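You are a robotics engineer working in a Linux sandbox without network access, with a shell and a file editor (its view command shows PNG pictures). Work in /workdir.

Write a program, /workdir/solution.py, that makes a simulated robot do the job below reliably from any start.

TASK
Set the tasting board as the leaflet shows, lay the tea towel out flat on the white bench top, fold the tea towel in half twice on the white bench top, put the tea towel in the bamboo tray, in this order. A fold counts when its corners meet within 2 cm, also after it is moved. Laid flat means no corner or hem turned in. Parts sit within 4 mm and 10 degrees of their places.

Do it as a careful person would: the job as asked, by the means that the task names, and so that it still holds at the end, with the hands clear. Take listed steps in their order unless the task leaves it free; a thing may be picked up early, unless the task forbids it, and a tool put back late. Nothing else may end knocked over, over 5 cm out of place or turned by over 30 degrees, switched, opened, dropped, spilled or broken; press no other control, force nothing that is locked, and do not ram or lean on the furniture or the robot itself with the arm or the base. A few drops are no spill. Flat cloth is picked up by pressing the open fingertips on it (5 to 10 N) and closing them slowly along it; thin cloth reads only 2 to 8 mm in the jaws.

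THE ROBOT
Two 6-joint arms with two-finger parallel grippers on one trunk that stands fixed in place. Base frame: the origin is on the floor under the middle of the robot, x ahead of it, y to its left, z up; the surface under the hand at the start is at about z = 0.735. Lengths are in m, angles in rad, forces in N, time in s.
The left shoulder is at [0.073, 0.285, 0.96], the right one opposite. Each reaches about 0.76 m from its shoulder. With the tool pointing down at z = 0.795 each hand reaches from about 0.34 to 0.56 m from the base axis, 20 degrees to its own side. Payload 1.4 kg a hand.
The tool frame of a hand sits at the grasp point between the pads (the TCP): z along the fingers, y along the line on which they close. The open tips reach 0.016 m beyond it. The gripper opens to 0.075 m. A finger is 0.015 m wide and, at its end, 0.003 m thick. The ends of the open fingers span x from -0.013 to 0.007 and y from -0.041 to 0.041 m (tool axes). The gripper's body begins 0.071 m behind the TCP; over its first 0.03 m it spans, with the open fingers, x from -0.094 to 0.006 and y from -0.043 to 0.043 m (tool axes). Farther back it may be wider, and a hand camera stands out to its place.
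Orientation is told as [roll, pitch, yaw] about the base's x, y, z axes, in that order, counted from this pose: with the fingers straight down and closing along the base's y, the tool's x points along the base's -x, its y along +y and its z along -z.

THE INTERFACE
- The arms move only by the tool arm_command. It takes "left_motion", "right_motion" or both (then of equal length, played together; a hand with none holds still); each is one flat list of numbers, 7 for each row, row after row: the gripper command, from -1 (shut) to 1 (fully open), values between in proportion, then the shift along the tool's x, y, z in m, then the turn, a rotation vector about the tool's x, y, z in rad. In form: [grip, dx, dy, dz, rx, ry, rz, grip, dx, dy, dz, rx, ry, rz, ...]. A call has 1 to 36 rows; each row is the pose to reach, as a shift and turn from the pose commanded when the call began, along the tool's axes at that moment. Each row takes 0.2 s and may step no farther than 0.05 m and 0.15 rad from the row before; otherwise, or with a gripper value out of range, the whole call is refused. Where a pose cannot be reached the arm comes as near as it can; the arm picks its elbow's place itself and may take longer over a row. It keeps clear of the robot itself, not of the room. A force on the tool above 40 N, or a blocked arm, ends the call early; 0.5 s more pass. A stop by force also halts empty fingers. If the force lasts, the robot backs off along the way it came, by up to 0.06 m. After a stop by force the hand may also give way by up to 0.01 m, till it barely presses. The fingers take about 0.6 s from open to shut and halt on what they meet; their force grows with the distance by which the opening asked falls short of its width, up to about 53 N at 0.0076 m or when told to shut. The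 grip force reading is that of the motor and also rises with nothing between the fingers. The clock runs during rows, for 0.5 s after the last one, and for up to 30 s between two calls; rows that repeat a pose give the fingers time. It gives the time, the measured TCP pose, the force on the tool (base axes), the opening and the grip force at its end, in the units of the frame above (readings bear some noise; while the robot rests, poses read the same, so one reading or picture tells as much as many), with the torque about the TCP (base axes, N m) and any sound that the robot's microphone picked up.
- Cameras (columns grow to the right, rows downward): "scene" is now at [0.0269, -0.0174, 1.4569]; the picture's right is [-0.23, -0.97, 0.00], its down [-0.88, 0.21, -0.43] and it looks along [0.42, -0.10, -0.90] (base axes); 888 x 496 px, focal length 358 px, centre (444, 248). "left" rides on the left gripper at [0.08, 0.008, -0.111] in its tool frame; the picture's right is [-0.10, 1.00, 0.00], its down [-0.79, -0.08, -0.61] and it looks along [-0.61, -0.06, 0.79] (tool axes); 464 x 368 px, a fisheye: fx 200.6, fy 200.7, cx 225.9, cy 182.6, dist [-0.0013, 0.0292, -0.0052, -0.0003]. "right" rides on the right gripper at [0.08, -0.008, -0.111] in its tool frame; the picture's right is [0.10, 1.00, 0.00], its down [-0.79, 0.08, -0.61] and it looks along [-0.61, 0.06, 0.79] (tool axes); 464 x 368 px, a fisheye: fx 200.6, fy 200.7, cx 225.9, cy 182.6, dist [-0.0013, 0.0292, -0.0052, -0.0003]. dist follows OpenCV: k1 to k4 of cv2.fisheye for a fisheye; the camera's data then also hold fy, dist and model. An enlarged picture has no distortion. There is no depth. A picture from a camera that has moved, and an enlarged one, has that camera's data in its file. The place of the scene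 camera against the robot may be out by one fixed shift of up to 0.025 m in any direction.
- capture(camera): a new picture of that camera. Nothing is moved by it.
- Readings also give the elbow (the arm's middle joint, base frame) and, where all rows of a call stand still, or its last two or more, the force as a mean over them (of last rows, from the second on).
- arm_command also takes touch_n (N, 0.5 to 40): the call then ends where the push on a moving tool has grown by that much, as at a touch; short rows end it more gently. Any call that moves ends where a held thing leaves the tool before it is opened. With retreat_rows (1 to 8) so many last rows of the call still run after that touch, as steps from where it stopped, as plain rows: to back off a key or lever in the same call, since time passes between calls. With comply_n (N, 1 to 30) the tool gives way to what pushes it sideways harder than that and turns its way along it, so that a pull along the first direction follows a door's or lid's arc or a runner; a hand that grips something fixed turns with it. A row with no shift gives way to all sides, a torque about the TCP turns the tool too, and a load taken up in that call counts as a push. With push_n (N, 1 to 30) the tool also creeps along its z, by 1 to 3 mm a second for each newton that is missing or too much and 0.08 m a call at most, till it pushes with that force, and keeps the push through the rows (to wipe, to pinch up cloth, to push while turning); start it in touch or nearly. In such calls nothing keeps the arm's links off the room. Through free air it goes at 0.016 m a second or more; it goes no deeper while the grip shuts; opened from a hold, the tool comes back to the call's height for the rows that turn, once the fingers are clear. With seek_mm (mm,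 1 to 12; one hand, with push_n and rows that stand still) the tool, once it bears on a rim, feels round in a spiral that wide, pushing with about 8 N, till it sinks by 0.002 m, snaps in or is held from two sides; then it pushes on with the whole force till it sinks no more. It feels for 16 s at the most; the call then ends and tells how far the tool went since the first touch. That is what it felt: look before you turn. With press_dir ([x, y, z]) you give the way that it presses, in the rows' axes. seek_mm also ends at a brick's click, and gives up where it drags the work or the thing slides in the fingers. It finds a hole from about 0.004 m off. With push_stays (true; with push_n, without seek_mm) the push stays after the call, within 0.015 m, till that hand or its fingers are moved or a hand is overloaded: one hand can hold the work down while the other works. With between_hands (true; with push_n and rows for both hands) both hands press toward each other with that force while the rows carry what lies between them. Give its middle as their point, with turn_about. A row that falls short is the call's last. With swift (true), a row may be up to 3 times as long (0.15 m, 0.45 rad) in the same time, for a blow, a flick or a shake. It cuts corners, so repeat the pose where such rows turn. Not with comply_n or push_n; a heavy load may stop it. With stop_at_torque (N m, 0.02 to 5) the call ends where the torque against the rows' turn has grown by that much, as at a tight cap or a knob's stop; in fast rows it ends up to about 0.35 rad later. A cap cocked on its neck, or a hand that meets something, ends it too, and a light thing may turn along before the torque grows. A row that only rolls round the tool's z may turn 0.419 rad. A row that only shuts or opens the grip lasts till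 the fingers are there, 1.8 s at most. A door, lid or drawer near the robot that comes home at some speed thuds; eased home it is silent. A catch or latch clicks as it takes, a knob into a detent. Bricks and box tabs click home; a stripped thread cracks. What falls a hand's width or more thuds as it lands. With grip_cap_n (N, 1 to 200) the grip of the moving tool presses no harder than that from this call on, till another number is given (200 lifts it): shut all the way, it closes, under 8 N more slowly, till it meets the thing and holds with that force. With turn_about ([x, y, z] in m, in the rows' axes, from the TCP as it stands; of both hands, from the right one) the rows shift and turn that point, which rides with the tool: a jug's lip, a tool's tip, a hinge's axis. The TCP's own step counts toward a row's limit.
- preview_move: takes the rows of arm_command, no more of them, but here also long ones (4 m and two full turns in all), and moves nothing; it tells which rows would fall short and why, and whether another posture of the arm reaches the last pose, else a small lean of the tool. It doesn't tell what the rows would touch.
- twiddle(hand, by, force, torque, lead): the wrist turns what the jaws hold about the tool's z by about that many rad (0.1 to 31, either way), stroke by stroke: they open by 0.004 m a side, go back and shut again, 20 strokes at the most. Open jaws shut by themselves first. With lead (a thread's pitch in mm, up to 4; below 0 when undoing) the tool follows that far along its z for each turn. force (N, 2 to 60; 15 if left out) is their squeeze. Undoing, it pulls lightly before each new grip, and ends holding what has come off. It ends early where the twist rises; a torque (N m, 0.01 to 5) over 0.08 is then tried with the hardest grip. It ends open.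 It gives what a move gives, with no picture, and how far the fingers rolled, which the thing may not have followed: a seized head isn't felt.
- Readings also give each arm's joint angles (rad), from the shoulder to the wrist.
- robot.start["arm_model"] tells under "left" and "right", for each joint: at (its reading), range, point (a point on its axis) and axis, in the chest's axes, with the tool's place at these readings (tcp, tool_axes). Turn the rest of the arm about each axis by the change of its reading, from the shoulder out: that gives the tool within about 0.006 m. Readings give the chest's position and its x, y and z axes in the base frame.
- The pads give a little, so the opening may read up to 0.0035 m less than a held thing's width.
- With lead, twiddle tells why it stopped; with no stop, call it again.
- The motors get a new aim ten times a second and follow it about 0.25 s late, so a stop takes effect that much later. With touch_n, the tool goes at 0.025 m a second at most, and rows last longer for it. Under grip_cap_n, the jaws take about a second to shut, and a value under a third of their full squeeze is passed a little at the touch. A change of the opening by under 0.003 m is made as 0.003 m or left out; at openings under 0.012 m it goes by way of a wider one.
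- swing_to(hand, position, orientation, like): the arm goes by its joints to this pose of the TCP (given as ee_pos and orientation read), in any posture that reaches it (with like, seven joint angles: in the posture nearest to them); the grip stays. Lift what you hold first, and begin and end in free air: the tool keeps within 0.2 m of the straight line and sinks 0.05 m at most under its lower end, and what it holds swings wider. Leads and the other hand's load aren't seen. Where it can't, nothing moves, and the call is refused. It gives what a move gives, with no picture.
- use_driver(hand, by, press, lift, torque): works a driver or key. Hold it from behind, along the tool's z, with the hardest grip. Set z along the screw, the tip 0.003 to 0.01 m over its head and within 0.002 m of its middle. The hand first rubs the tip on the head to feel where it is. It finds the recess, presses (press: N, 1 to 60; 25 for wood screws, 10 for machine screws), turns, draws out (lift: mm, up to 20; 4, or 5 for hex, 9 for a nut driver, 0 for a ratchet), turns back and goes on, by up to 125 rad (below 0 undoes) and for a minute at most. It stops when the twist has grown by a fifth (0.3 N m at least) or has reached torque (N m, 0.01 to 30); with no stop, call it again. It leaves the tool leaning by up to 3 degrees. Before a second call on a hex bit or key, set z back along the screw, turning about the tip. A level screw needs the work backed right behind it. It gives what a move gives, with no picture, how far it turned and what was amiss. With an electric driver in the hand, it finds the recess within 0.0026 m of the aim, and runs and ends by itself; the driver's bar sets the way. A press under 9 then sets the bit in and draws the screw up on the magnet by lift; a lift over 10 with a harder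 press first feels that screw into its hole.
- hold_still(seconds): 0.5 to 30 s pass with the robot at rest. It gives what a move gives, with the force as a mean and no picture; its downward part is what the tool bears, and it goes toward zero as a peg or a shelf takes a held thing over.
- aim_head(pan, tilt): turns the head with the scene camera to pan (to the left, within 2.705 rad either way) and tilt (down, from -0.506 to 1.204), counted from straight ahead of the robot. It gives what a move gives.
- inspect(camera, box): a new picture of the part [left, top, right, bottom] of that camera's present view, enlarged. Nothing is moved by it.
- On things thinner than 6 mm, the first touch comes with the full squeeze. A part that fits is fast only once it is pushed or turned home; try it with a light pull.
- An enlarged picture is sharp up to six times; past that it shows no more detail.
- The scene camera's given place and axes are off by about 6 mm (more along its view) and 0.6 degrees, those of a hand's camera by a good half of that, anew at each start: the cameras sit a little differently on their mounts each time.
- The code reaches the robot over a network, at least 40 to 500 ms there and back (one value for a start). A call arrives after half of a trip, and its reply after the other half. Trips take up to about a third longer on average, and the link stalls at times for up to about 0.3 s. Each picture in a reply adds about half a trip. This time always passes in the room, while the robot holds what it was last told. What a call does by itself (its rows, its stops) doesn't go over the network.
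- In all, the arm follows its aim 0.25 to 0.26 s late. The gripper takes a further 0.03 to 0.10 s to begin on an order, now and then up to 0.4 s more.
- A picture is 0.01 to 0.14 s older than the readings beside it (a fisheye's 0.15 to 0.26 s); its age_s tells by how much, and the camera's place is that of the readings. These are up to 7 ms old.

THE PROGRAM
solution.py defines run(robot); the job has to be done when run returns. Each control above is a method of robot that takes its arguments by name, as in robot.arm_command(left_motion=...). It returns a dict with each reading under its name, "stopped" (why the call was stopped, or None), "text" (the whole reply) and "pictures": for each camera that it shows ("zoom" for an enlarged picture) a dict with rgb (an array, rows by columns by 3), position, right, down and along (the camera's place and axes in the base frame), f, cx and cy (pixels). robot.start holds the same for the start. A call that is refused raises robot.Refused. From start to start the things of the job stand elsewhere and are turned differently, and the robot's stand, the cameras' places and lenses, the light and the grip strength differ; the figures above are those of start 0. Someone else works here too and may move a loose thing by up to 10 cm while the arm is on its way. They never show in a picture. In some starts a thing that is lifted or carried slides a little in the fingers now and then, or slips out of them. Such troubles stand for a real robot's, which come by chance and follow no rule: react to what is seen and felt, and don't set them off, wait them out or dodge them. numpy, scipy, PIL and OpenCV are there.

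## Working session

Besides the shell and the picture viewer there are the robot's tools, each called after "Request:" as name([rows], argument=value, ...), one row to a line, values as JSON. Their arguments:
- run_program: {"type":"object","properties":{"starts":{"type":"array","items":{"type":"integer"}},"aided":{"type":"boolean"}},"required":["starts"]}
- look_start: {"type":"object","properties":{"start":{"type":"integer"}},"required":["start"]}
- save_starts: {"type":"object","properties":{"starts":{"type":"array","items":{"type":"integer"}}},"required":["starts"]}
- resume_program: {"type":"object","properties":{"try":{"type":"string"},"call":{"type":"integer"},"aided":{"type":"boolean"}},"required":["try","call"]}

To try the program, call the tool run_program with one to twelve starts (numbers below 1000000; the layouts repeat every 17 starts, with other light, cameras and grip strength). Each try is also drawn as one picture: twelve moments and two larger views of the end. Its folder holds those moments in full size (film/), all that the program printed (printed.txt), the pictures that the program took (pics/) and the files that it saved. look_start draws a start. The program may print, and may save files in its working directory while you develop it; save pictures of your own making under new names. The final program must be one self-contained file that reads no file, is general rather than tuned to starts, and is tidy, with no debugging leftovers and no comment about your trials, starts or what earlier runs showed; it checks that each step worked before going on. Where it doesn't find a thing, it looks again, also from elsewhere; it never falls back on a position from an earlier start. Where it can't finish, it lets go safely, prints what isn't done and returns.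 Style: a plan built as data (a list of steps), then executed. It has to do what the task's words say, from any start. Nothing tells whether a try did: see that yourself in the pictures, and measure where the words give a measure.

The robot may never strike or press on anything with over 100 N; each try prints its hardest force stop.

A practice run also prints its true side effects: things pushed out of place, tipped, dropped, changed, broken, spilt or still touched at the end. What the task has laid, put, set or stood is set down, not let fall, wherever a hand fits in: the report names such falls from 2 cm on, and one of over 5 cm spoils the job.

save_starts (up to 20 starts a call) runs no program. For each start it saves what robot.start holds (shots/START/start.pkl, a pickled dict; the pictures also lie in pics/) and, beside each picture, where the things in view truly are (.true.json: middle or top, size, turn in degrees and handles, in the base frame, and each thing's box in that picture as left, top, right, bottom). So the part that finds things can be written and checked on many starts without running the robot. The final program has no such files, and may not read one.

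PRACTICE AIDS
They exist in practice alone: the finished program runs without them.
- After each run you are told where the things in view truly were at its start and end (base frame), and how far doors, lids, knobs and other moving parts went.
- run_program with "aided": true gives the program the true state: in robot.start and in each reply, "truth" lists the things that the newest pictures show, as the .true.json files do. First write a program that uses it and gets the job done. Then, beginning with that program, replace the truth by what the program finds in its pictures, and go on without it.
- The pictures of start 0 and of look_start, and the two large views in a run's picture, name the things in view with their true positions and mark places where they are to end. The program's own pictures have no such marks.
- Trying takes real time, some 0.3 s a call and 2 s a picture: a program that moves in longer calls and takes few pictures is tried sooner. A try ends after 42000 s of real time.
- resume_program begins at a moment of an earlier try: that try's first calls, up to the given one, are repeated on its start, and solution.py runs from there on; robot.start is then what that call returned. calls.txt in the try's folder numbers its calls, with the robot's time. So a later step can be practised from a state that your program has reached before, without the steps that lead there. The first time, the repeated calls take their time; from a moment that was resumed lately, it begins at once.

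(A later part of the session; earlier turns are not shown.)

Request:
resume_program(try="018_start192", call=643, aided=true)

```text
start 192: the program ran to its end; ended at 802 s after 71 calls; force stops 0; side effects: none; picture: runs/031_start192/film.png
truly, at the start (base frame, m): tasting board middle [0.454, -0.219, 0.743], turned -92.0 degrees; clay teapot middle [0.318, -0.077, 0.759], turned 92.0 degrees; teapot lid middle [0.326, -0.301, 0.748], turned -109.0 degrees; tasting cup middle [0.21, -0.14, 0.752], turned -38.0 degrees; tasting cup middle [0.381, -0.417, 0.752], turned 83.0 degrees; tasting cup middle [0.228, -0.303, 0.752], turned -11.0 degrees; tea towel middle [0.467, 0.081, 0.751], its own corners [[0.465, 0.196, 0.736], [0.42, 0.104, 0.736], [0.512, -0.022, 0.736], [0.537, 0.136, 0.736]], 30% lying open; white bench top top [0.52, 0.09, 0.735], turned -90.0 degrees; bamboo tray top [0.36, 0.425, 0.739], turned -90.0 degrees; bamboo tray middle [0.36, 0.425, 0.746], turned -90.0 degrees; dosing cup middle [0.37, -0.75, 0.754], turned -90.0 degrees; dosing cup middle [0.44, -0.76, 0.754], turned -90.0 degrees; dosing cup middle [0.365, -0.82, 0.754], turned -90.0 degrees
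truly, at the end (base frame, m): tasting board middle [0.454, -0.219, 0.743], turned -92.0 degrees; clay teapot middle [0.489, -0.222, 0.769], turned -91.0 degrees; teapot lid middle [0.491, -0.22, 0.799], turned -101.0 degrees; tasting cup middle [0.21, -0.14, 0.752], turned -38.0 degrees; tasting cup middle [0.415, -0.217, 0.762], turned 102.0 degrees; tasting cup middle [0.228, -0.303, 0.752], turned -11.0 degrees; tea towel middle [0.439, 0.077, 0.738], its own corners [[0.336, 0.21, 0.736], [0.328, -0.007, 0.736], [0.523, -0.078, 0.736], [0.573, 0.18, 0.736]], 93% lying open; white bench top top [0.52, 0.09, 0.735], turned -90.0 degrees; bamboo tray top [0.36, 0.425, 0.739], turned -90.0 degrees; leaflet middle [0.699, -0.237, 0.868], turned -90.0 degrees; bamboo tray middle [0.36, 0.425, 0.746], turned -90.0 degrees
run 31 {'steps': ('flip', 'strokes')}
flip: the fingers don't hold the towel
flip 0.93 0.751 [208 217 239 263 308 343]
real 124 clock 802.5 calls 71
```

```bash
cd /workdir; ls; ls runs | tail -20; wc -l src/*.py dev/x*.py dev/variants*.py; cat runs/031*/dbg.txt | tail -40
```

```text
dev
mont.py
pics
runs
shots
solution.py
src
src_v2
src_v3
start0
018_start193
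018_start194
018_start197
018_start198
018_start200
018_start201
018_start202
019_start198
020_start184
021_start198
022_start198
023_start198
024_start198
025_start198
026_start198
027_start184
028_start184
029_start192
030_start192
031_start192
   108 src/a_base.py
   278 src/b_arm.py
   267 src/c_view.py
   105 src/d_space.py
   117 src/d_things.py
   182 src/e_find.py
   220 src/f_world.py
   285 src/g_tea.py
   114 src/h_cloth.py
   232 src/i_hands.py
   329 src/j_towel.py
    62 src/z_plan.py
   127 dev/x1.py
    25 dev/x2.py
    28 dev/x3.py
   107 dev/x4.py
   102 dev/x5.py
    53 dev/x6.py
    17 dev/variants.py
     7 dev/variants4.py
     5 dev/variants6.py
  2770 total
   6  726.2 not a cup [0.422 0.686] 0.1042
   7  726.2 not a cup [0.482 0.684] 0.0938
   7  726.2 survey [ 0.442 -0.212  0.751] -92.0361 ['cup 2'] ('cup', [0.216, -0.298, 0.735]) ('cup', [0.198, -0.134, 0.735])
  11  733.5 fingers left [ 0.001 -0.002  0.004] 0.7969
  11  733.5 slab seen [  7.618 -22.82   -5.267] [-1.004  0.358 -2.036] 0.8889
  15  740.3 fingers right [-0.001  0.003  0.005] 0.8594
  15  740.3 slab seen [22.138 -1.012  1.578] [-0.989 -3.321  2.56 ] 0.8095
  15  740.3 STEP flip
  19  745.6 not a teapot [ 0.484 -0.216] 0.2143
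  22  745.6 not a cup [0.422 0.686] 0.1042
  23  745.6 not a cup [0.482 0.684] 0.0938
  23  745.6 survey [ 0.442 -0.212  0.751] -92.041 ['cup 2'] ('cup', [0.197, -0.134, 0.735]) ('cup', [0.216, -0.298, 0.735])
  24  745.6 TRUE look 0.95 0.751 [[331, 202, 736], [321, -20, 736], [531, -79, 736], [570, 187, 736]]
  28  756.7 cloth seen right [-1.119 -2.455 -0.635] [ 0.001  0.002 -0.14 ] 0.1667
  30  757.9 cloth seen left [3.626 6.49  0.682] [-0.029  0.003  1.229] 0.8806
  34  762.0 cloth seen right [ 6.493 -8.649 -0.191] [ 0.009 -0.002 -0.558] 0.2069
  34  762.0 hover right [-1.787  5.858 12.873]
  37  765.0 cloth seen right [ 5.73  10.374  2.055] [ 0.009  0.023 -0.677] 0.7167
  37  765.0 hover right [-6.351 -6.586 10.217]
  40  768.2 cloth seen right [-0.094 -1.254  0.33 ] [-0.017  0.032 -0.007] 0.7213
  40  768.2 hover right [0.727 2.859 9.989]
  43  771.0 cloth seen right [-9.977 -3.677 -0.049] [ 0.017 -0.019  0.225] 0.871
  43  771.0 pressed right -7.1885 [12.243  8.194 -0.258] [-0.6, 1.4, 12.6]
  46  774.1 cloth seen right [-3.263 -4.596 -0.914] [ 0.014  0.091 -1.681] 0.5893
  46  774.1 hover right [0.504 3.43  6.848]
  49  777.0 cloth seen right [-5.61  -2.182 -0.061] [-0.016  0.069 -0.413] 0.7143
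  49  777.0 pressed right -1.1479 [-0.446  2.308  0.061] [0.3, 1.4, 10.3]
  52  780.0 cloth seen left [ 0.954 -3.931  1.395] [ 0.073 -0.035 -1.687] 0.8525
  52  780.0 hover left [ 2.797 11.108  7.648]
  55  783.0 cloth seen left [-0.992 -1.877  0.342] [ 0.05  -0.002 -0.596] 0.8571
  55  783.0 hover left [4.127 7.965 8.901]
  58  786.0 cloth seen left [-0.458  1.287 -0.127] [0.01  0.01  0.314] 0.8548
  58  786.0 hover left [ 0.07  -0.127  6.229]
  61  788.8 cloth seen left [-2.662  2.186 -0.08 ] [ 0.066  0.043 -0.058] 0.8033
  61  788.8 pressed left -1.3285 [ 3.023 -1.788  0.188] [-4.1, -0.3, 8.5]
  61  788.8 TRUE pressed 0.94 0.75 [[331, 202, 736], [322, -20, 736], [526, -90, 735], [573, 179, 735]] ('l', [551, 172, 736], 48.6) ('r', [510, -51, 736], 48.3)
  63  792.9 TRUE shut 0.87 0.754 [[336, 210, 736], [328, -7, 736], [511, -70, 735], [552, 162, 735]] ('l', [547, 166, 736], 2.4) ('r', [509, -44, 737], 0.0)
  64  794.1 PRINT flip: the fingers don't hold the towel
  66  796.4 TRUE opened 0.93 0.751 [[336, 210, 736], [328, -7, 736], [523, -78, 736], [573, 180, 736]] ('l', [561, 181, 761], 36.4) ('r', [507, -44, 757], 36.0)
  71  802.5 PRINT flip 0.93 0.751 [208 217 239 263 308 343]
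```

```bash
cd /workdir; cat src/a_base.py src/b_arm.py
```

```text
"""Sets the tasting board, then spreads, folds and puts away the tea towel."""
import contextlib
import itertools
import math
import re
from collections import namedtuple

import cv2
import numpy as np
from scipy import ndimage
from scipy.spatial.transform import Rotation

# ---------------------------------------------------------------- geometry

UP = np.array([0.0, 0.0, 1.0])
TOOL_DOWN = np.diag([-1.0, 1.0, -1.0])
BENCH_Z = 0.735


class Trouble(Exception):
    """A step can't go on as it is."""


class Pose(namedtuple("Pose", "p R")):
    """A place and axes; a @ b chains two poses, a(points) maps points."""

    def __matmul__(self, other):
        return Pose(self.p + self.R @ other.p, self.R @ other.R)

    def __call__(self, points):
        return np.asarray(points, float) @ self.R.T + self.p

    def inverse(self):
        return Pose(-self.R.T @ self.p, self.R.T)

    def shifted(self, by):
        return Pose(self.p + by, self.R)

    def at_height(self, z):
        return Pose(at(self.p, z), self.R)

    def toward(self, other, share):
        return Pose(self.p + share * (other.p - self.p), self.R @ rot(share * rotvec(self.R.T @ other.R)))

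    @property
    def yaw(self):
        return bearing(self.R[:, 0])


def norm(v):
    return np.linalg.norm(v, axis=-1)


def unit(v):
    v = np.asarray(v, float)
    return v / np.maximum(norm(v), 1e-12)[..., None]


def at(xy, z):
    return np.array([xy[0], xy[1], z], float)


def lifted(xy, z):
    xy = np.asarray(xy, float)[..., :2]
    return np.concatenate([xy, np.broadcast_to(z, xy.shape[:-1])[..., None]], -1)


def rot(v):
    return cv2.Rodrigues(np.asarray(v, float))[0]


def rotvec(R):
    return Rotation.from_matrix(R).as_rotvec()


def turn_between(a, b):
    """The smallest rotation that takes direction a to direction b."""
    axis = np.cross(a, b)
    return rot(unit(axis) * math.atan2(norm(axis), a @ b))


def wrap(angle):
    return (angle + np.pi) % (2 * np.pi) - np.pi


def heading(angle):
    return np.stack([np.cos(angle), np.sin(angle)], -1)


def bearing(v):
    return math.atan2(v[1], v[0])


def across(v):
    return np.array([-v[1], v[0]])


def upright(p, yaw=0.0):
    return Pose(np.asarray(p, float), rot(UP * yaw))


def tool_axes(yaw, lean=0.0, roll=0.0):
    """Fingers down, then leaning forward toward the heading yaw."""
    return rot(UP * yaw) @ rot([0, -lean, 0]) @ rot([roll, 0, 0]) @ TOOL_DOWN


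def floats(values):
    return [float(v) for v in values]
# ---------------------------------------------------------------- the arms

SIDES = {"left": 1.0, "right": -1.0}
OTHER = {"left": "right", "right": "left"}
JOINT_LOW = np.array([-2.583, -1.536, 0.035, -1.536, 0.035, -2.059])
JOINT_HIGH = np.array([3.019, 2.059, 3.054, 1.536, 3.107, 2.059])
JOINT_STIFFNESS = np.array([80.0, 80.0, 80.0, 10.0, 10.0, 10.0])
JOINT_DRAG = np.array([0.004, 0.013, 0.011, 0.007, 0.006, 0.006])  # how far friction holds a joint back
UPPER_ARM, FOREARM, FOREARM_BEND = 0.264, math.hypot(0.06, 0.245), math.atan2(0.06, 0.245)
FULL_OPENING, TIP = 0.075, 0.016
# Balls (x, y, z, radius) in the tool's axes that the robot keeps off its own body.
HULL = np.array([[0.083, 0, -0.135, 0.019], [-0.011, 0.039, -0.045, 0.03], [-0.011, -0.039, -0.045, 0.03],
                 [-0.07, 0.017, -0.079, 0.05], [-0.07, -0.017, -0.079, 0.05], [-0.044, 0, -0.168, 0.059]])


def shoulder(hand):
    return np.array([0.06, 0.3 * SIDES[hand], 0.96])


def joints_for(hand, pose):
    """The elbow-up joint angles for a pose of the tool; out of reach, those of the stretched arm."""
    side, x, z = SIDES[hand], pose.R[:, 0], pose.R[:, 2]
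    wrist = pose.p - 0.1664 * z - 0.044 * x - shoulder(hand)
    swing = bearing(wrist)
    c, s = math.cos(swing), math.sin(swing)
    pitch = math.atan2(z[0] * c + z[1] * s, z[2]) % (2 * math.pi)
    out = wrist[0] * c + wrist[1] * s - 0.074 * math.sin(pitch) - 0.02
    up = wrist[2] - 0.074 * math.cos(pitch)
    cosine = (out * out + up * up - UPPER_ARM ** 2 - FOREARM ** 2) / (2 * UPPER_ARM * FOREARM)
    bend = math.acos(min(max(cosine, -1), 1))
    lift = math.atan2(out, up) - math.atan2(FOREARM * math.sin(bend), UPPER_ARM + FOREARM * math.cos(bend))
    elbow = bend + FOREARM_BEND
    axis = np.array([c * math.cos(pitch), s * math.cos(pitch), -math.sin(pitch)])
    return np.array([-side * swing, lift, elbow, wrap(pitch - lift - elbow),
                     math.acos(min(max(side * (z[0] * s - z[1] * c), -1), 1)),
                     side * math.atan2(axis @ pose.R[:, 1], axis @ x)])


def slack(hand, pose):
    """How easily an arm takes a pose: 0 at the end of its reach or of a joint's range, 1 and more with ease."""
    q = joints_for(hand, pose)
    spare = (UPPER_ARM + FOREARM) * (1 - math.cos((q[2] - FOREARM_BEND) / 2))
    return min((q - JOINT_LOW).min() / 0.2, (JOINT_HIGH - q).min() / 0.2, (spare - 0.004) / 0.03)


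def body_gap(hand, pose):
    """How far a hand is from where the robot would stop it short of its base or the arm's mount."""
    points = pose(HULL[:, :3])
    outside = np.abs(points - [0, 0, 0.5]) - [0.16, 0.43, 0.372]
    base = norm(np.maximum(outside, 0)) + np.minimum(outside.max(-1), 0)
    mount = np.hypot(norm((points - shoulder(hand))[:, :2]), np.maximum(points[:, 2] - 1.0, 0)) - 0.059
    return (np.minimum(base, mount) - HULL[:, 3]).min()


def arm_at(hand, q):
    """The tool's pose, the joints' places and the joints' axes at these angles."""
    s = SIDES[hand]
    points = np.array([[0.06, 0.3 * s, 0.92], [0.08, 0.3 * s, 0.96], [0.08, 0.3 * s, 1.224], [0.02, 0.3 * s, 1.469],
                       [0.02, 0.3 * s, 1.543], [0.02, 0.3 * s, 1.543], [0.064, 0.1336 * s, 1.543]])
    axes = np.array([[0, 0, -s], [0, 1, 0], [0, 1, 0], [0, 1, 0], [-s, 0, 0], [0, 1, 0]])
    R = np.array([[1, 0, 0], [0, 0, -s], [0, s, 0]])
    for j in range(6):
        turn = rot(axes[j] * q[j])
        points[j + 1:] = (points[j + 1:] - points[j]) @ turn.T + points[j]
        axes[j + 1:] = axes[j + 1:] @ turn.T
        R = turn @ R
    return Pose(points[6], R), points[:6], axes


def wrist_axes(hand, pose):
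    """The directions about which the wrist's three joints turn the tool."""
    z = pose.R[:, 2]
    pitch = at(across(heading(bearing(pose([-0.044, 0, -0.1664]) - shoulder(hand)))), 0)
    return np.array([pitch, unit(np.cross(pitch, z)), z])


def wind_up(hand, q, force):
    """The joints' extra lead that makes the tool press with this force."""
    tool, points, axes = arm_at(hand, q)
    return np.cross(axes, tool.p - points) @ force / JOINT_STIFFNESS


def rows_between(a, b, pace, turn):
    return max(1, math.ceil(norm(b.p - a.p) / pace), math.ceil(norm(rotvec(a.R.T @ b.R)) / turn))


class Stopped(Trouble):
    """The robot ended a move early."""


class Rig:
    """The robot, with moves that make up for the friction in its soft joints and for its readings' errors.

    Poses are as the scene camera has the room; readings and aims are as the robot has them."""

    def __init__(self, robot):
        self.robot = robot
        self.state = dict(robot.start)
        self.aim = {hand: self.reading(hand) for hand in SIDES}
        self.opening = {hand: self.width(hand) for hand in SIDES}
        self.drag = {hand: np.zeros(6) for hand in SIDES}
        self.offset = {hand: np.zeros(3) for hand in SIDES}
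        self.twist = {hand: np.zeros(3) for hand in SIDES}
        self.friction = {hand: JOINT_DRAG for hand in SIDES}
        self.camera_shift = {camera: np.zeros(3) for camera in ("scene", *SIDES)}

    def call(self, tool, **arguments):
        try:
            reply = getattr(self.robot, tool)(**arguments)
        except self.robot.Refused as refusal:
            raise Trouble(f"{tool} was refused: {refusal}") from None
        self.state.update(reply)
        return reply

    def reading(self, hand):
        turn = Rotation.from_euler("xyz", self.state[hand + "_orientation"]).as_matrix()
        return Pose(np.array(self.state[hand + "_ee_pos"], float), turn @ TOOL_DOWN)

    def wrist_error(self, hand, reading):
        return rot(self.twist[hand] @ wrist_axes(hand, reading))

    def pose(self, hand):
        reading = self.reading(hand)
        return Pose(reading.p + self.offset[hand], self.wrist_error(hand, reading) @ reading.R)

    def as_read(self, hand, pose):
        reading = pose
        for _ in range(2):
            reading = Pose(pose.p - self.offset[hand], self.wrist_error(hand, reading).T @ pose.R)
        return reading

    def slack(self, hand, pose):
        pose = self.as_read(hand, pose)
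        return min(slack(hand, pose), (body_gap(hand, pose) - 0.012) / 0.015)

    def can_go(self, routes):
        """Whether the robot would take the hands through these poses together."""
        legs, motions = max(map(len, routes.values())), {}
        for hand, way in routes.items():
            poses = [way[min(leg, len(way) - 1)] for leg in np.unique(np.linspace(0, legs - 1, 36).round().astype(int))]
            steps = [self.aim[hand].inverse() @ self.as_read(hand, pose) for pose in poses]
            motions[hand + "_motion"] = floats(v for step in steps for v in (0.0, *step.p, *rotvec(step.R)))
        try:
            return "fall short" not in self.robot.preview_move(**motions)["text"]
        except self.robot.Refused:
            return True

    def width(self, hand):
        return self.state[hand + "_gripper_width"]

    def elbow_up(self, hand):
        """Whether the arm stands in the posture that the moves here reckon with."""
        angles = np.delete(self.state[hand + "_joint angles"], 2)
        return np.abs(angles - joints_for(hand, self.reading(hand))).max() < 0.15

    def lead(self, hand):
        return joints_for(hand, self.aim[hand]) - joints_for(hand, self.reading(hand))

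    def view(self, camera, picture, white=None):
        view = View(picture, white, self.camera_shift[camera])
        if camera in SIDES:
            view.pose = self.pose(camera) @ self.reading(camera).inverse() @ view.pose
        return view

    def look(self, camera):
        if camera in SIDES:
            self.call("hold_still", seconds=0.5)
        return self.view(camera, self.call("capture", camera=camera)["pictures"][camera])

    def zoom(self, camera, view, points):
        reply = self.call("inspect", camera=camera, box=view.box_round(points))
        return self.view(camera, reply["pictures"]["zoom"], view.white)

    def shift_camera(self, camera, views, by):
        """Corrects a camera's given place, for these views and from now on."""
        self.camera_shift[camera] = self.camera_shift[camera] + views[0].pose.R.T @ by
        for view in views:
            view.pose = view.pose.shifted(by)

    def register(self, hand, views, seen, known):
        """Corrects a hand's pose and its camera's views so that a thing seen by it is where it is known to be."""
        change = known @ seen.inverse()
        tool, reading = change @ self.pose(hand), self.reading(hand)
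        self.offset[hand] = tool.p - reading.p
        self.twist[hand] = np.linalg.solve(wrist_axes(hand, reading).T, rotvec(tool.R @ reading.R.T))
        for view in views:
            view.pose = change @ view.pose

    def swing(self, hand, pose):
        pose = self.as_read(hand, pose)
        angles = Rotation.from_matrix(pose.R @ TOOL_DOWN).as_euler("xyz")
        like = np.insert(joints_for(hand, pose), 2, 0.0)
        reply = self.call("swing_to", hand=hand, position=floats(pose.p), orientation=floats(angles), like=floats(like))
        self.aim[hand] = self.reading(hand) if reply["stopped"] else pose
        self.drag[hand] = np.clip(self.lead(hand), -JOINT_DRAG, JOINT_DRAG)
        if reply["stopped"]:
            raise Stopped(reply["stopped"])

    def play(self, rows, **options):
        """Sends rows of (aim, opening) to one hand or both."""
        for first in range(0, len(next(iter(rows.values()))), 36):
            part = {hand: rows[hand][first:first + 36] for hand in rows}
            motions = {}
            for hand in rows:
                steps = [(self.aim[hand].inverse() @ aim, opening) for aim, opening in part[hand]]
                motions[hand + "_motion"] = floats(
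                    v for step, opening in steps
                    for v in (np.clip(2 * opening / FULL_OPENING - 1, -1, 1), *step.p, *rotvec(step.R)))
            reply = self.call("arm_command", **motions, **options)
            short = re.search(r"\w+ hand out of reach[^\n]*", reply["text"])
            for hand in rows:
                self.aim[hand], self.opening[hand] = part[hand][-1]
                if reply["stopped"] or short:
                    self.aim[hand] = self.reading(hand)
            if reply["stopped"] or short:
                raise Stopped(reply["stopped"] or short.group(0))

    def move(self, routes, opening=None, pace=0.03, turn=0.11, force=None):
        """Takes hands from where they are through poses; at the last they press with force, if one is given."""
        legs = range(max(map(len, routes.values())))
        routes = {hand: [self.reading(hand)] + [self.as_read(hand, way[min(leg, len(way) - 1)]) for leg in legs]
                  for hand, way in routes.items()}
        counts = [max(rows_between(*way[leg:leg + 2], pace, turn) for way in routes.values()) for leg in legs]
        rows = {}
        for hand, way in routes.items():
            poses = [way[leg].toward(way[leg + 1], (k + 1) / counts[leg]) for leg in legs for k in range(counts[leg])]
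            q, drag, aims = joints_for(hand, way[0]), self.drag[hand], []
            for pose in poses:
                last, q = q, joints_for(hand, pose)
                drag = np.clip(drag + 8 * (q - last), -JOINT_DRAG, JOINT_DRAG)
                aims.append(self.ahead(hand, pose, drag))
            if force is not None:
                aims.append(self.ahead(hand, poses[-1], drag + wind_up(hand, q, force)))
            self.drag[hand] = drag
            goal = self.opening[hand] if opening is None else opening
            rows[hand] = list(zip(aims, np.linspace(self.opening[hand], goal, len(aims) + 1)[1:]))
        self.play(self.spaced(rows))

    @staticmethod
    def ahead(hand, pose, lead):
        """The aim that lies ahead of a pose by these joint angles."""
        q = joints_for(hand, pose)
        return arm_at(hand, q + lead)[0] @ (arm_at(hand, q)[0].inverse() @ pose)

    def spaced(self, rows):
        """The rows, with more put in where a step would be too long."""
        result, last = {hand: [] for hand in rows}, {hand: self.aim[hand] for hand in rows}
        for row in zip(*rows.values()):
            count = max(rows_between(last[hand], aim, 0.049, 0.148) for hand, (aim, _) in zip(rows, row))
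            for hand, (aim, opening) in zip(rows, row):
                result[hand] += [(last[hand].toward(aim, (k + 1) / count), opening) for k in range(count)]
                last[hand] = aim
        return result

    def settle(self, hand, pose, sink=False, press=0.0):
        """Backs a hand off and brings it down onto a pose close by; with sink, it only goes on down, and may press.

        Each joint turns the same way every time, so that its friction and play repeat."""
        pose = self.as_read(hand, pose)
        rise = joints_for(hand, pose.shifted(0.007 * UP)) - joints_for(hand, pose)
        way = np.where(rise < -1e-5, -1.0, 1.0)
        lead, back = -way * self.friction[hand], rise + 0.006 * way
        if sink:
            aims = [self.ahead(hand, self.reading(hand).toward(pose, share), lead) for share in (0.25, 0.5, 0.75, 1)]
            if press:
                aims.append(self.ahead(hand, pose, lead + wind_up(hand, joints_for(hand, pose), -press * UP)))
        else:
            leads = [back + 1.5 * way * JOINT_DRAG] * 2 + [lead + share * back for share in (1, 0.6, 0.3, 0)]
            aims = [self.ahead(hand, pose, each) for each in leads]
        self.play(self.spaced({hand: [(aim, self.opening[hand]) for aim in aims]}))
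        self.drag[hand] = -way * JOINT_DRAG
        if not sink:
            felt = np.clip(-way * self.lead(hand), -0.03, 0.045)
            self.friction[hand] = 0.35 * self.friction[hand] + 0.65 * felt

    def grip(self, hands, opening, rows=1, **options):
        self.play({hand: [(self.aim[hand], w) for w in np.linspace(self.opening[hand], opening, rows + 1)[1:]]
                   for hand in hands}, **options)
```

```bash
cd /workdir; cat src/i_hands.py
```

```text
# ---------------------------------------------------------------- holding cloth

LAYER = 0.0018  # what a pinched layer reads in the jaws

# A place to pinch: the spot between the fingertips, the way from the inner finger to the outer one, the opening,
# and what a turn from the best way costs.
Nip = namedtuple("Nip", "spot way opening cost")
Pinch = namedtuple("Pinch", "ease nip tool")


def tips_at(point, R):
    """The tool's pose with the lowest edge of its fingertips at a point."""
    return Pose(np.asarray(point, float) - tips_of(Pose(np.zeros(3), R)), R)


def tips_of(pose):
    return pose([0.0065 * np.clip(-4 * pose.R[2, 0], -1, 1), 0, TIP])


def pinch_options(job, room, hand, nips):
    """The ways for a hand to pinch at one of these nips, the best first."""
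    balls, options = hand_balls(nips[0].opening), []
    for nip, half, lean in itertools.product(nips, (0, np.pi), LEANS):
        yaw = wrap(bearing(nip.way) + np.pi / 2 + half)
        tool = tips_at(at(nip.spot, BENCH_Z + 0.001), tool_axes(yaw, lean))
        reach = job.rig.slack(hand, tool)
        reach = min(reach, job.rig.slack(hand, tool.shifted(0.05 * UP)) + 0.15) / 0.6 if reach > 0 else 0.0
        clear = room.gap(tool, balls) / 0.012 if reach > 0 else 0.0
        if clear > 0.1:
            cost = 0.4 * lean ** 2 + nip.cost + 0.12 * abs(wrap(yaw - facing_out(hand, nip.spot)))
            cost += sum(0.3 for who, tried in job.failed
                        if who == hand and norm(tried.p - tool.p) < 0.015 and norm(rotvec(tried.R.T @ tool.R)) < 0.2)
            options.append(Pinch(min(reach, clear, 1.0) - cost, nip, tool))
    return sorted(options, key=lambda option: -option.ease)


def plan_pinches(job, nips, tray_open=False):
    """The best pinches among these nips (by hand) that leave the arms room for each other; None if there are none."""
    if not all(nips.values()):
        return None
    room, balls = Room(job.blocks(tray_open=tray_open)), hand_balls(0.05)
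    options = [pinch_options(job, room, hand, each)[:24] for hand, each in nips.items()]
    best = (-np.inf, None)
    for choice in sorted(itertools.product(*options), key=lambda pinches: -sum(each.ease for each in pinches)):
        ease, pinches = sum(each.ease for each in choice), dict(zip(nips, choice))
        if ease <= best[0]:
            break
        gap = arms_gap({hand: each.tool for hand, each in pinches.items()}, balls) if len(choice) > 1 else 1.0
        if gap > 0.004:
            best = max(best, (ease - 15 * max(0.03 - gap, 0), pinches), key=lambda option: option[0])
    return best[1]


def ease_of(pinches):
    return min(each.ease for each in pinches.values()) if pinches else -9.0


def can_pinch(job, pinches):
    """Whether the robot would bring the hands to these pinches and let them press."""
    return job.rig.can_go({hand: job.way_to(hand, each.tool) + [each.tool.shifted(by * UP) for by in (0.04, 0.0, -0.02)]
                           for hand, each in pinches.items()})


def sight_cloth(job, hand, cloth, spot, reach, shift):
    """Sets a hand right by the towel's outline round a spot, as both cameras see it."""
    view, edge, known = job.hand_view(hand), cloth.edge_near(spot, reach), upright(at(spot, cloth.chart.z))
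    hidden = job.finger_mask(hand, view) + opened((view.light < 0.3) & ~is_cloth(view), 2)
    fit = fit_pose([view], lambda eye, _: [edge], known, [*shift, 0.004, 0.004, 0.015], [0.014, 0.009, 0.005, 0.003],
                   [hidden], near=0.002)
    dbg("cloth seen", hand, (fit.pose.p - known.p) * 1e3, np.degrees(rotvec(fit.pose.R)), fit.share)
    if fit.share > 0.45:
        job.rig.register(hand, [view], fit.pose, known)


def tune(job, hand):
    """Has a hand look at the tray or the board, unless it has been set right by one of them."""
    if hand in job.sighted:
        return
    slab = min((slab for slab in (job.tray, job.board) if slab), key=lambda s: norm((s.p - shoulder(hand))[:2]))
    yaw = facing_out(hand, slab.p)
    pose = Pose(at(slab.p[:2] - 0.06 * heading(yaw), 0.87), tool_axes(yaw, 0.1))
    job.come_to({hand: drawn_in(job.rig, hand, pose, 0.4)}, 0.05)
    view = job.hand_view(hand)
    if slab is job.tray:
        job.sight_tray(hand, view)
    else:
        job.sight_board(hand, view, job.on_board())


def push_on(rig, ways, **options):
    """Moves hands through poses, going on where the robot stops because cloth has left the fingers."""
    for _ in range(4):
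        try:
            return rig.move(ways, **options)
        except Stopped as stop:
            if "left the" not in str(stop):
                raise
        hand, way = next(iter(ways.items()))
        passed = np.argmin([norm(pose.p - rig.pose(hand).p) for pose in way])
        ways = {hand: way[min(passed + 1, len(way) - 1):] for hand, way in ways.items()}
    raise Trouble("the cloth keeps catching on the fingers")


def sweep(rig, shifts, opening, rows):
    """Opens or shuts fingers that press on the cloth while the hands shift along it."""
    starts, done = {hand: (rig.aim[hand], rig.opening[hand]) for hand in shifts}, 0
    for _ in range(4):
        try:
            return rig.play({hand: [(aim.shifted(share * at(shifts[hand], 0)), width + share * (opening - width))
                                    for share in np.arange(done + 1, rows + 1) / rows] for hand, (aim, width) in starts.items()})
        except Stopped as stop:
            if "left the" not in str(stop):
                raise
        share = min((rig.width(hand) - width) / (opening - width) for hand, (_, width) in starts.items())
        done = int(np.clip(share * rows, done, rows - 1))
    raise Trouble("the cloth keeps catching on the fingers")


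def press_on(job, cloth, pinches, force, within, layers=1, reach=0.2):
    """Sets the fingertips down on the towel by eye, within so much of their spots, and presses."""
    rig = job.rig
    opening = max(each.nip.opening for each in pinches.values())
    job.come_to({hand: drawn_in(rig, hand, each.tool.shifted(0.035 * UP), 0.05) for hand, each in pinches.items()}, opening)
    for hand, each in pinches.items():
        sight_cloth(job, hand, cloth, each.nip.spot, reach, [0.007, 0.007, 0.003])
    push_on(rig, {hand: [each.tool.shifted(0.018 * UP)] for hand, each in pinches.items()}, pace=0.012)
    for hand, each in pinches.items():
        spot, tool, bias = each.nip.spot, each.tool.shifted(0.001 * (layers - 1) * UP), np.zeros(3)
        for _ in range(3):
            for _ in range(4):
                rig.settle(hand, tool.shifted(bias + (0.006 + 0.002 * layers) * UP))
                sight_cloth(job, hand, cloth, spot, reach, [0.005, 0.005, 0.002])
                dbg("hover", hand, (rig.pose(hand).p - tool.p - bias) * 1e3)
                if norm((rig.pose(hand).p - tool.p - bias)[:2]) < within:
                    break
            rig.settle(hand, rig.pose(hand).at_height(tool.p[2]), sink=True, press=force)
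            sunk = tool.p[2] - rig.pose(hand).p[2]
            if rig.state[hand + "_contact_force"][2] > 4:
                rig.offset[hand] = rig.offset[hand] + sunk * UP
            sight_cloth(job, hand, cloth, spot, reach, [0.005, 0.005, 0.0005])
            miss = at(rig.pose(hand).p - tool.p, 0)
            dbg("pressed", hand, sunk * 1e3, (rig.pose(hand).p - tool.p) * 1e3, rig.state[hand + "_contact_force"])
            if abs(miss[:2] @ each.nip.way) < 1.2 * within and norm(miss) < 2 * within:
                break
            bias = bias - 0.5 * miss
    dbg("TRUE", "pressed")


def pinch(job, cloth, pinches, force, within, layers=1, inward=0.0, reach=0.2):
    """Presses the open fingertips on the towel and shuts them; with inward, the inner finger moves less than the outer."""
    rig = job.rig
    job.failed += [(hand, each.tool) for hand, each in pinches.items()]
    press_on(job, cloth, pinches, force, within, layers, reach)
    sweep(rig, {hand: -inward * each.nip.opening / 2 * each.nip.way for hand, each in pinches.items()}, 0.0, 12)
    rig.grip(pinches, 0.0, rows=2, grip_cap_n=200)
    dbg("TRUE", "shut")
    haul(job, {hand: [rig.pose(hand).shifted(0.015 * UP)] for hand in pinches}, pace=0.008)
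    dbg("TRUE", "lifted")
    del job.failed[-len(pinches):]


def haul(job, ways, **options):
    """Moves hands that hold the towel, and checks that they still do."""
    push_on(job.rig, ways, **options)
    if min(job.rig.width(hand) for hand in ways) < 0.35 * LAYER:
        raise Trouble("the fingers don't hold the towel")


HOLDING_BALLS = hand_balls(0.03)
HOLDING_TRIALS = sorted((abs(tilt) + 2 * abs(turn), tilt, turn)
                        for tilt in np.arange(-4, 12) * 0.12 for turn in np.arange(-5, 6) * 0.25)


def holding_at(job, room, hand, point, R, limit=np.inf):
    """The strain and the pose of a hand with its fingertips at a point and axes as like R as the arm can have them."""
    axis, best = -at(across(heading(facing_out(hand, point))), 0), (limit, None)
    for cost, tilt, turn in HOLDING_TRIALS:
        if cost >= best[0]:
            break
        pose = tips_at(point, rot(axis * tilt) @ rot(UP * turn) @ R)
        cost += 3 * max(0.5 - job.rig.slack(hand, pose), 0)
        if cost < best[0]:
            low = (pose(HOLDING_BALLS[:, :3])[:, 2] - HOLDING_BALLS[:, 3])[HOLDING_BALLS[:, 2] < -0.04].min()
            cost += 150 * (max(0.012 - room.gap(pose, HOLDING_BALLS), 0) + max(BENCH_Z + 0.014 - low, 0))
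            best = min(best, (cost, pose), key=lambda option: option[0])
    return best


def along(job, points, axes):
    """Ways (by hand) for fingertips that go through points, with axes like these."""
    room = Room(job.blocks(tray_open=True))
    return {hand: [holding_at(job, room, hand, point, axes[hand])[1] for point in points[hand]] for hand in points}


def trail(goal, way, length, drag):
    """The points through which hanging cloth of a length is laid down so that it trails, ending at the goal.

    The hem is swept along as it first touches, so that it bends away behind."""
    steps = ((length + drag, length + 0.025), (length + drag - 0.012, length + 0.004),
             (length - 0.035 + 0.3 * drag, length - 0.035), (0.45 * length + 0.3 * drag, 0.43 * length),
             (0.15 * length + 0.3 * drag, 0.1 * length + 0.005), (0.0, 0.006))
    return [goal - back * at(way, 0) + rise * UP for back, rise in steps]


def release(job, slides, opening):
    """Opens the fingers as they slide on, and lifts them clear."""
    rig = job.rig
    rig.move({hand: [rig.pose(hand).shifted(at(slide, 0))] for hand, slide in slides.items()}, opening, pace=0.008)
    rig.grip(slides, opening, rows=2)
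    dbg("TRUE", "opened")
    lift_off(job, slides)


def lift_off(job, hands):
    rig = job.rig
    up = {hand: job.over(hand, rig.pose(hand), rig.pose(hand).p[2] + 0.05, 0.02) for hand in hands}
    rig.move({hand: [up[hand], aside] for hand, aside in job.parted(up).items()}, pace=0.015)


def smooth_out(job, outward, opening, stroke):
    """Undoes the pinches: presses them on the bench and opens the fingers as they stroke outward."""
    rig = job.rig
    down = {hand: rig.pose(hand).shifted(at(-V["back"] * way, BENCH_Z + 0.001 - tips_of(rig.pose(hand))[2]))
            for hand, way in outward.items()}
    rig.move({hand: [pose] for hand, pose in down.items()}, pace=0.005, force=-V["press"] * UP)
    dbg("TRUE", "down")
    room, balls = Room(job.blocks(tray_open=True)), hand_balls(opening)
    sweep(rig, {hand: next((by * way for by in np.arange(stroke + V["back"], 0, -0.003)
                            if room.gap(rig.pose(hand).shifted(by * at(way, 0)), balls) > 0.004), 0 * way)
                for hand, way in outward.items()}, opening, 8)
    dbg("TRUE", "opened")
    lift_off(job, outward)
```

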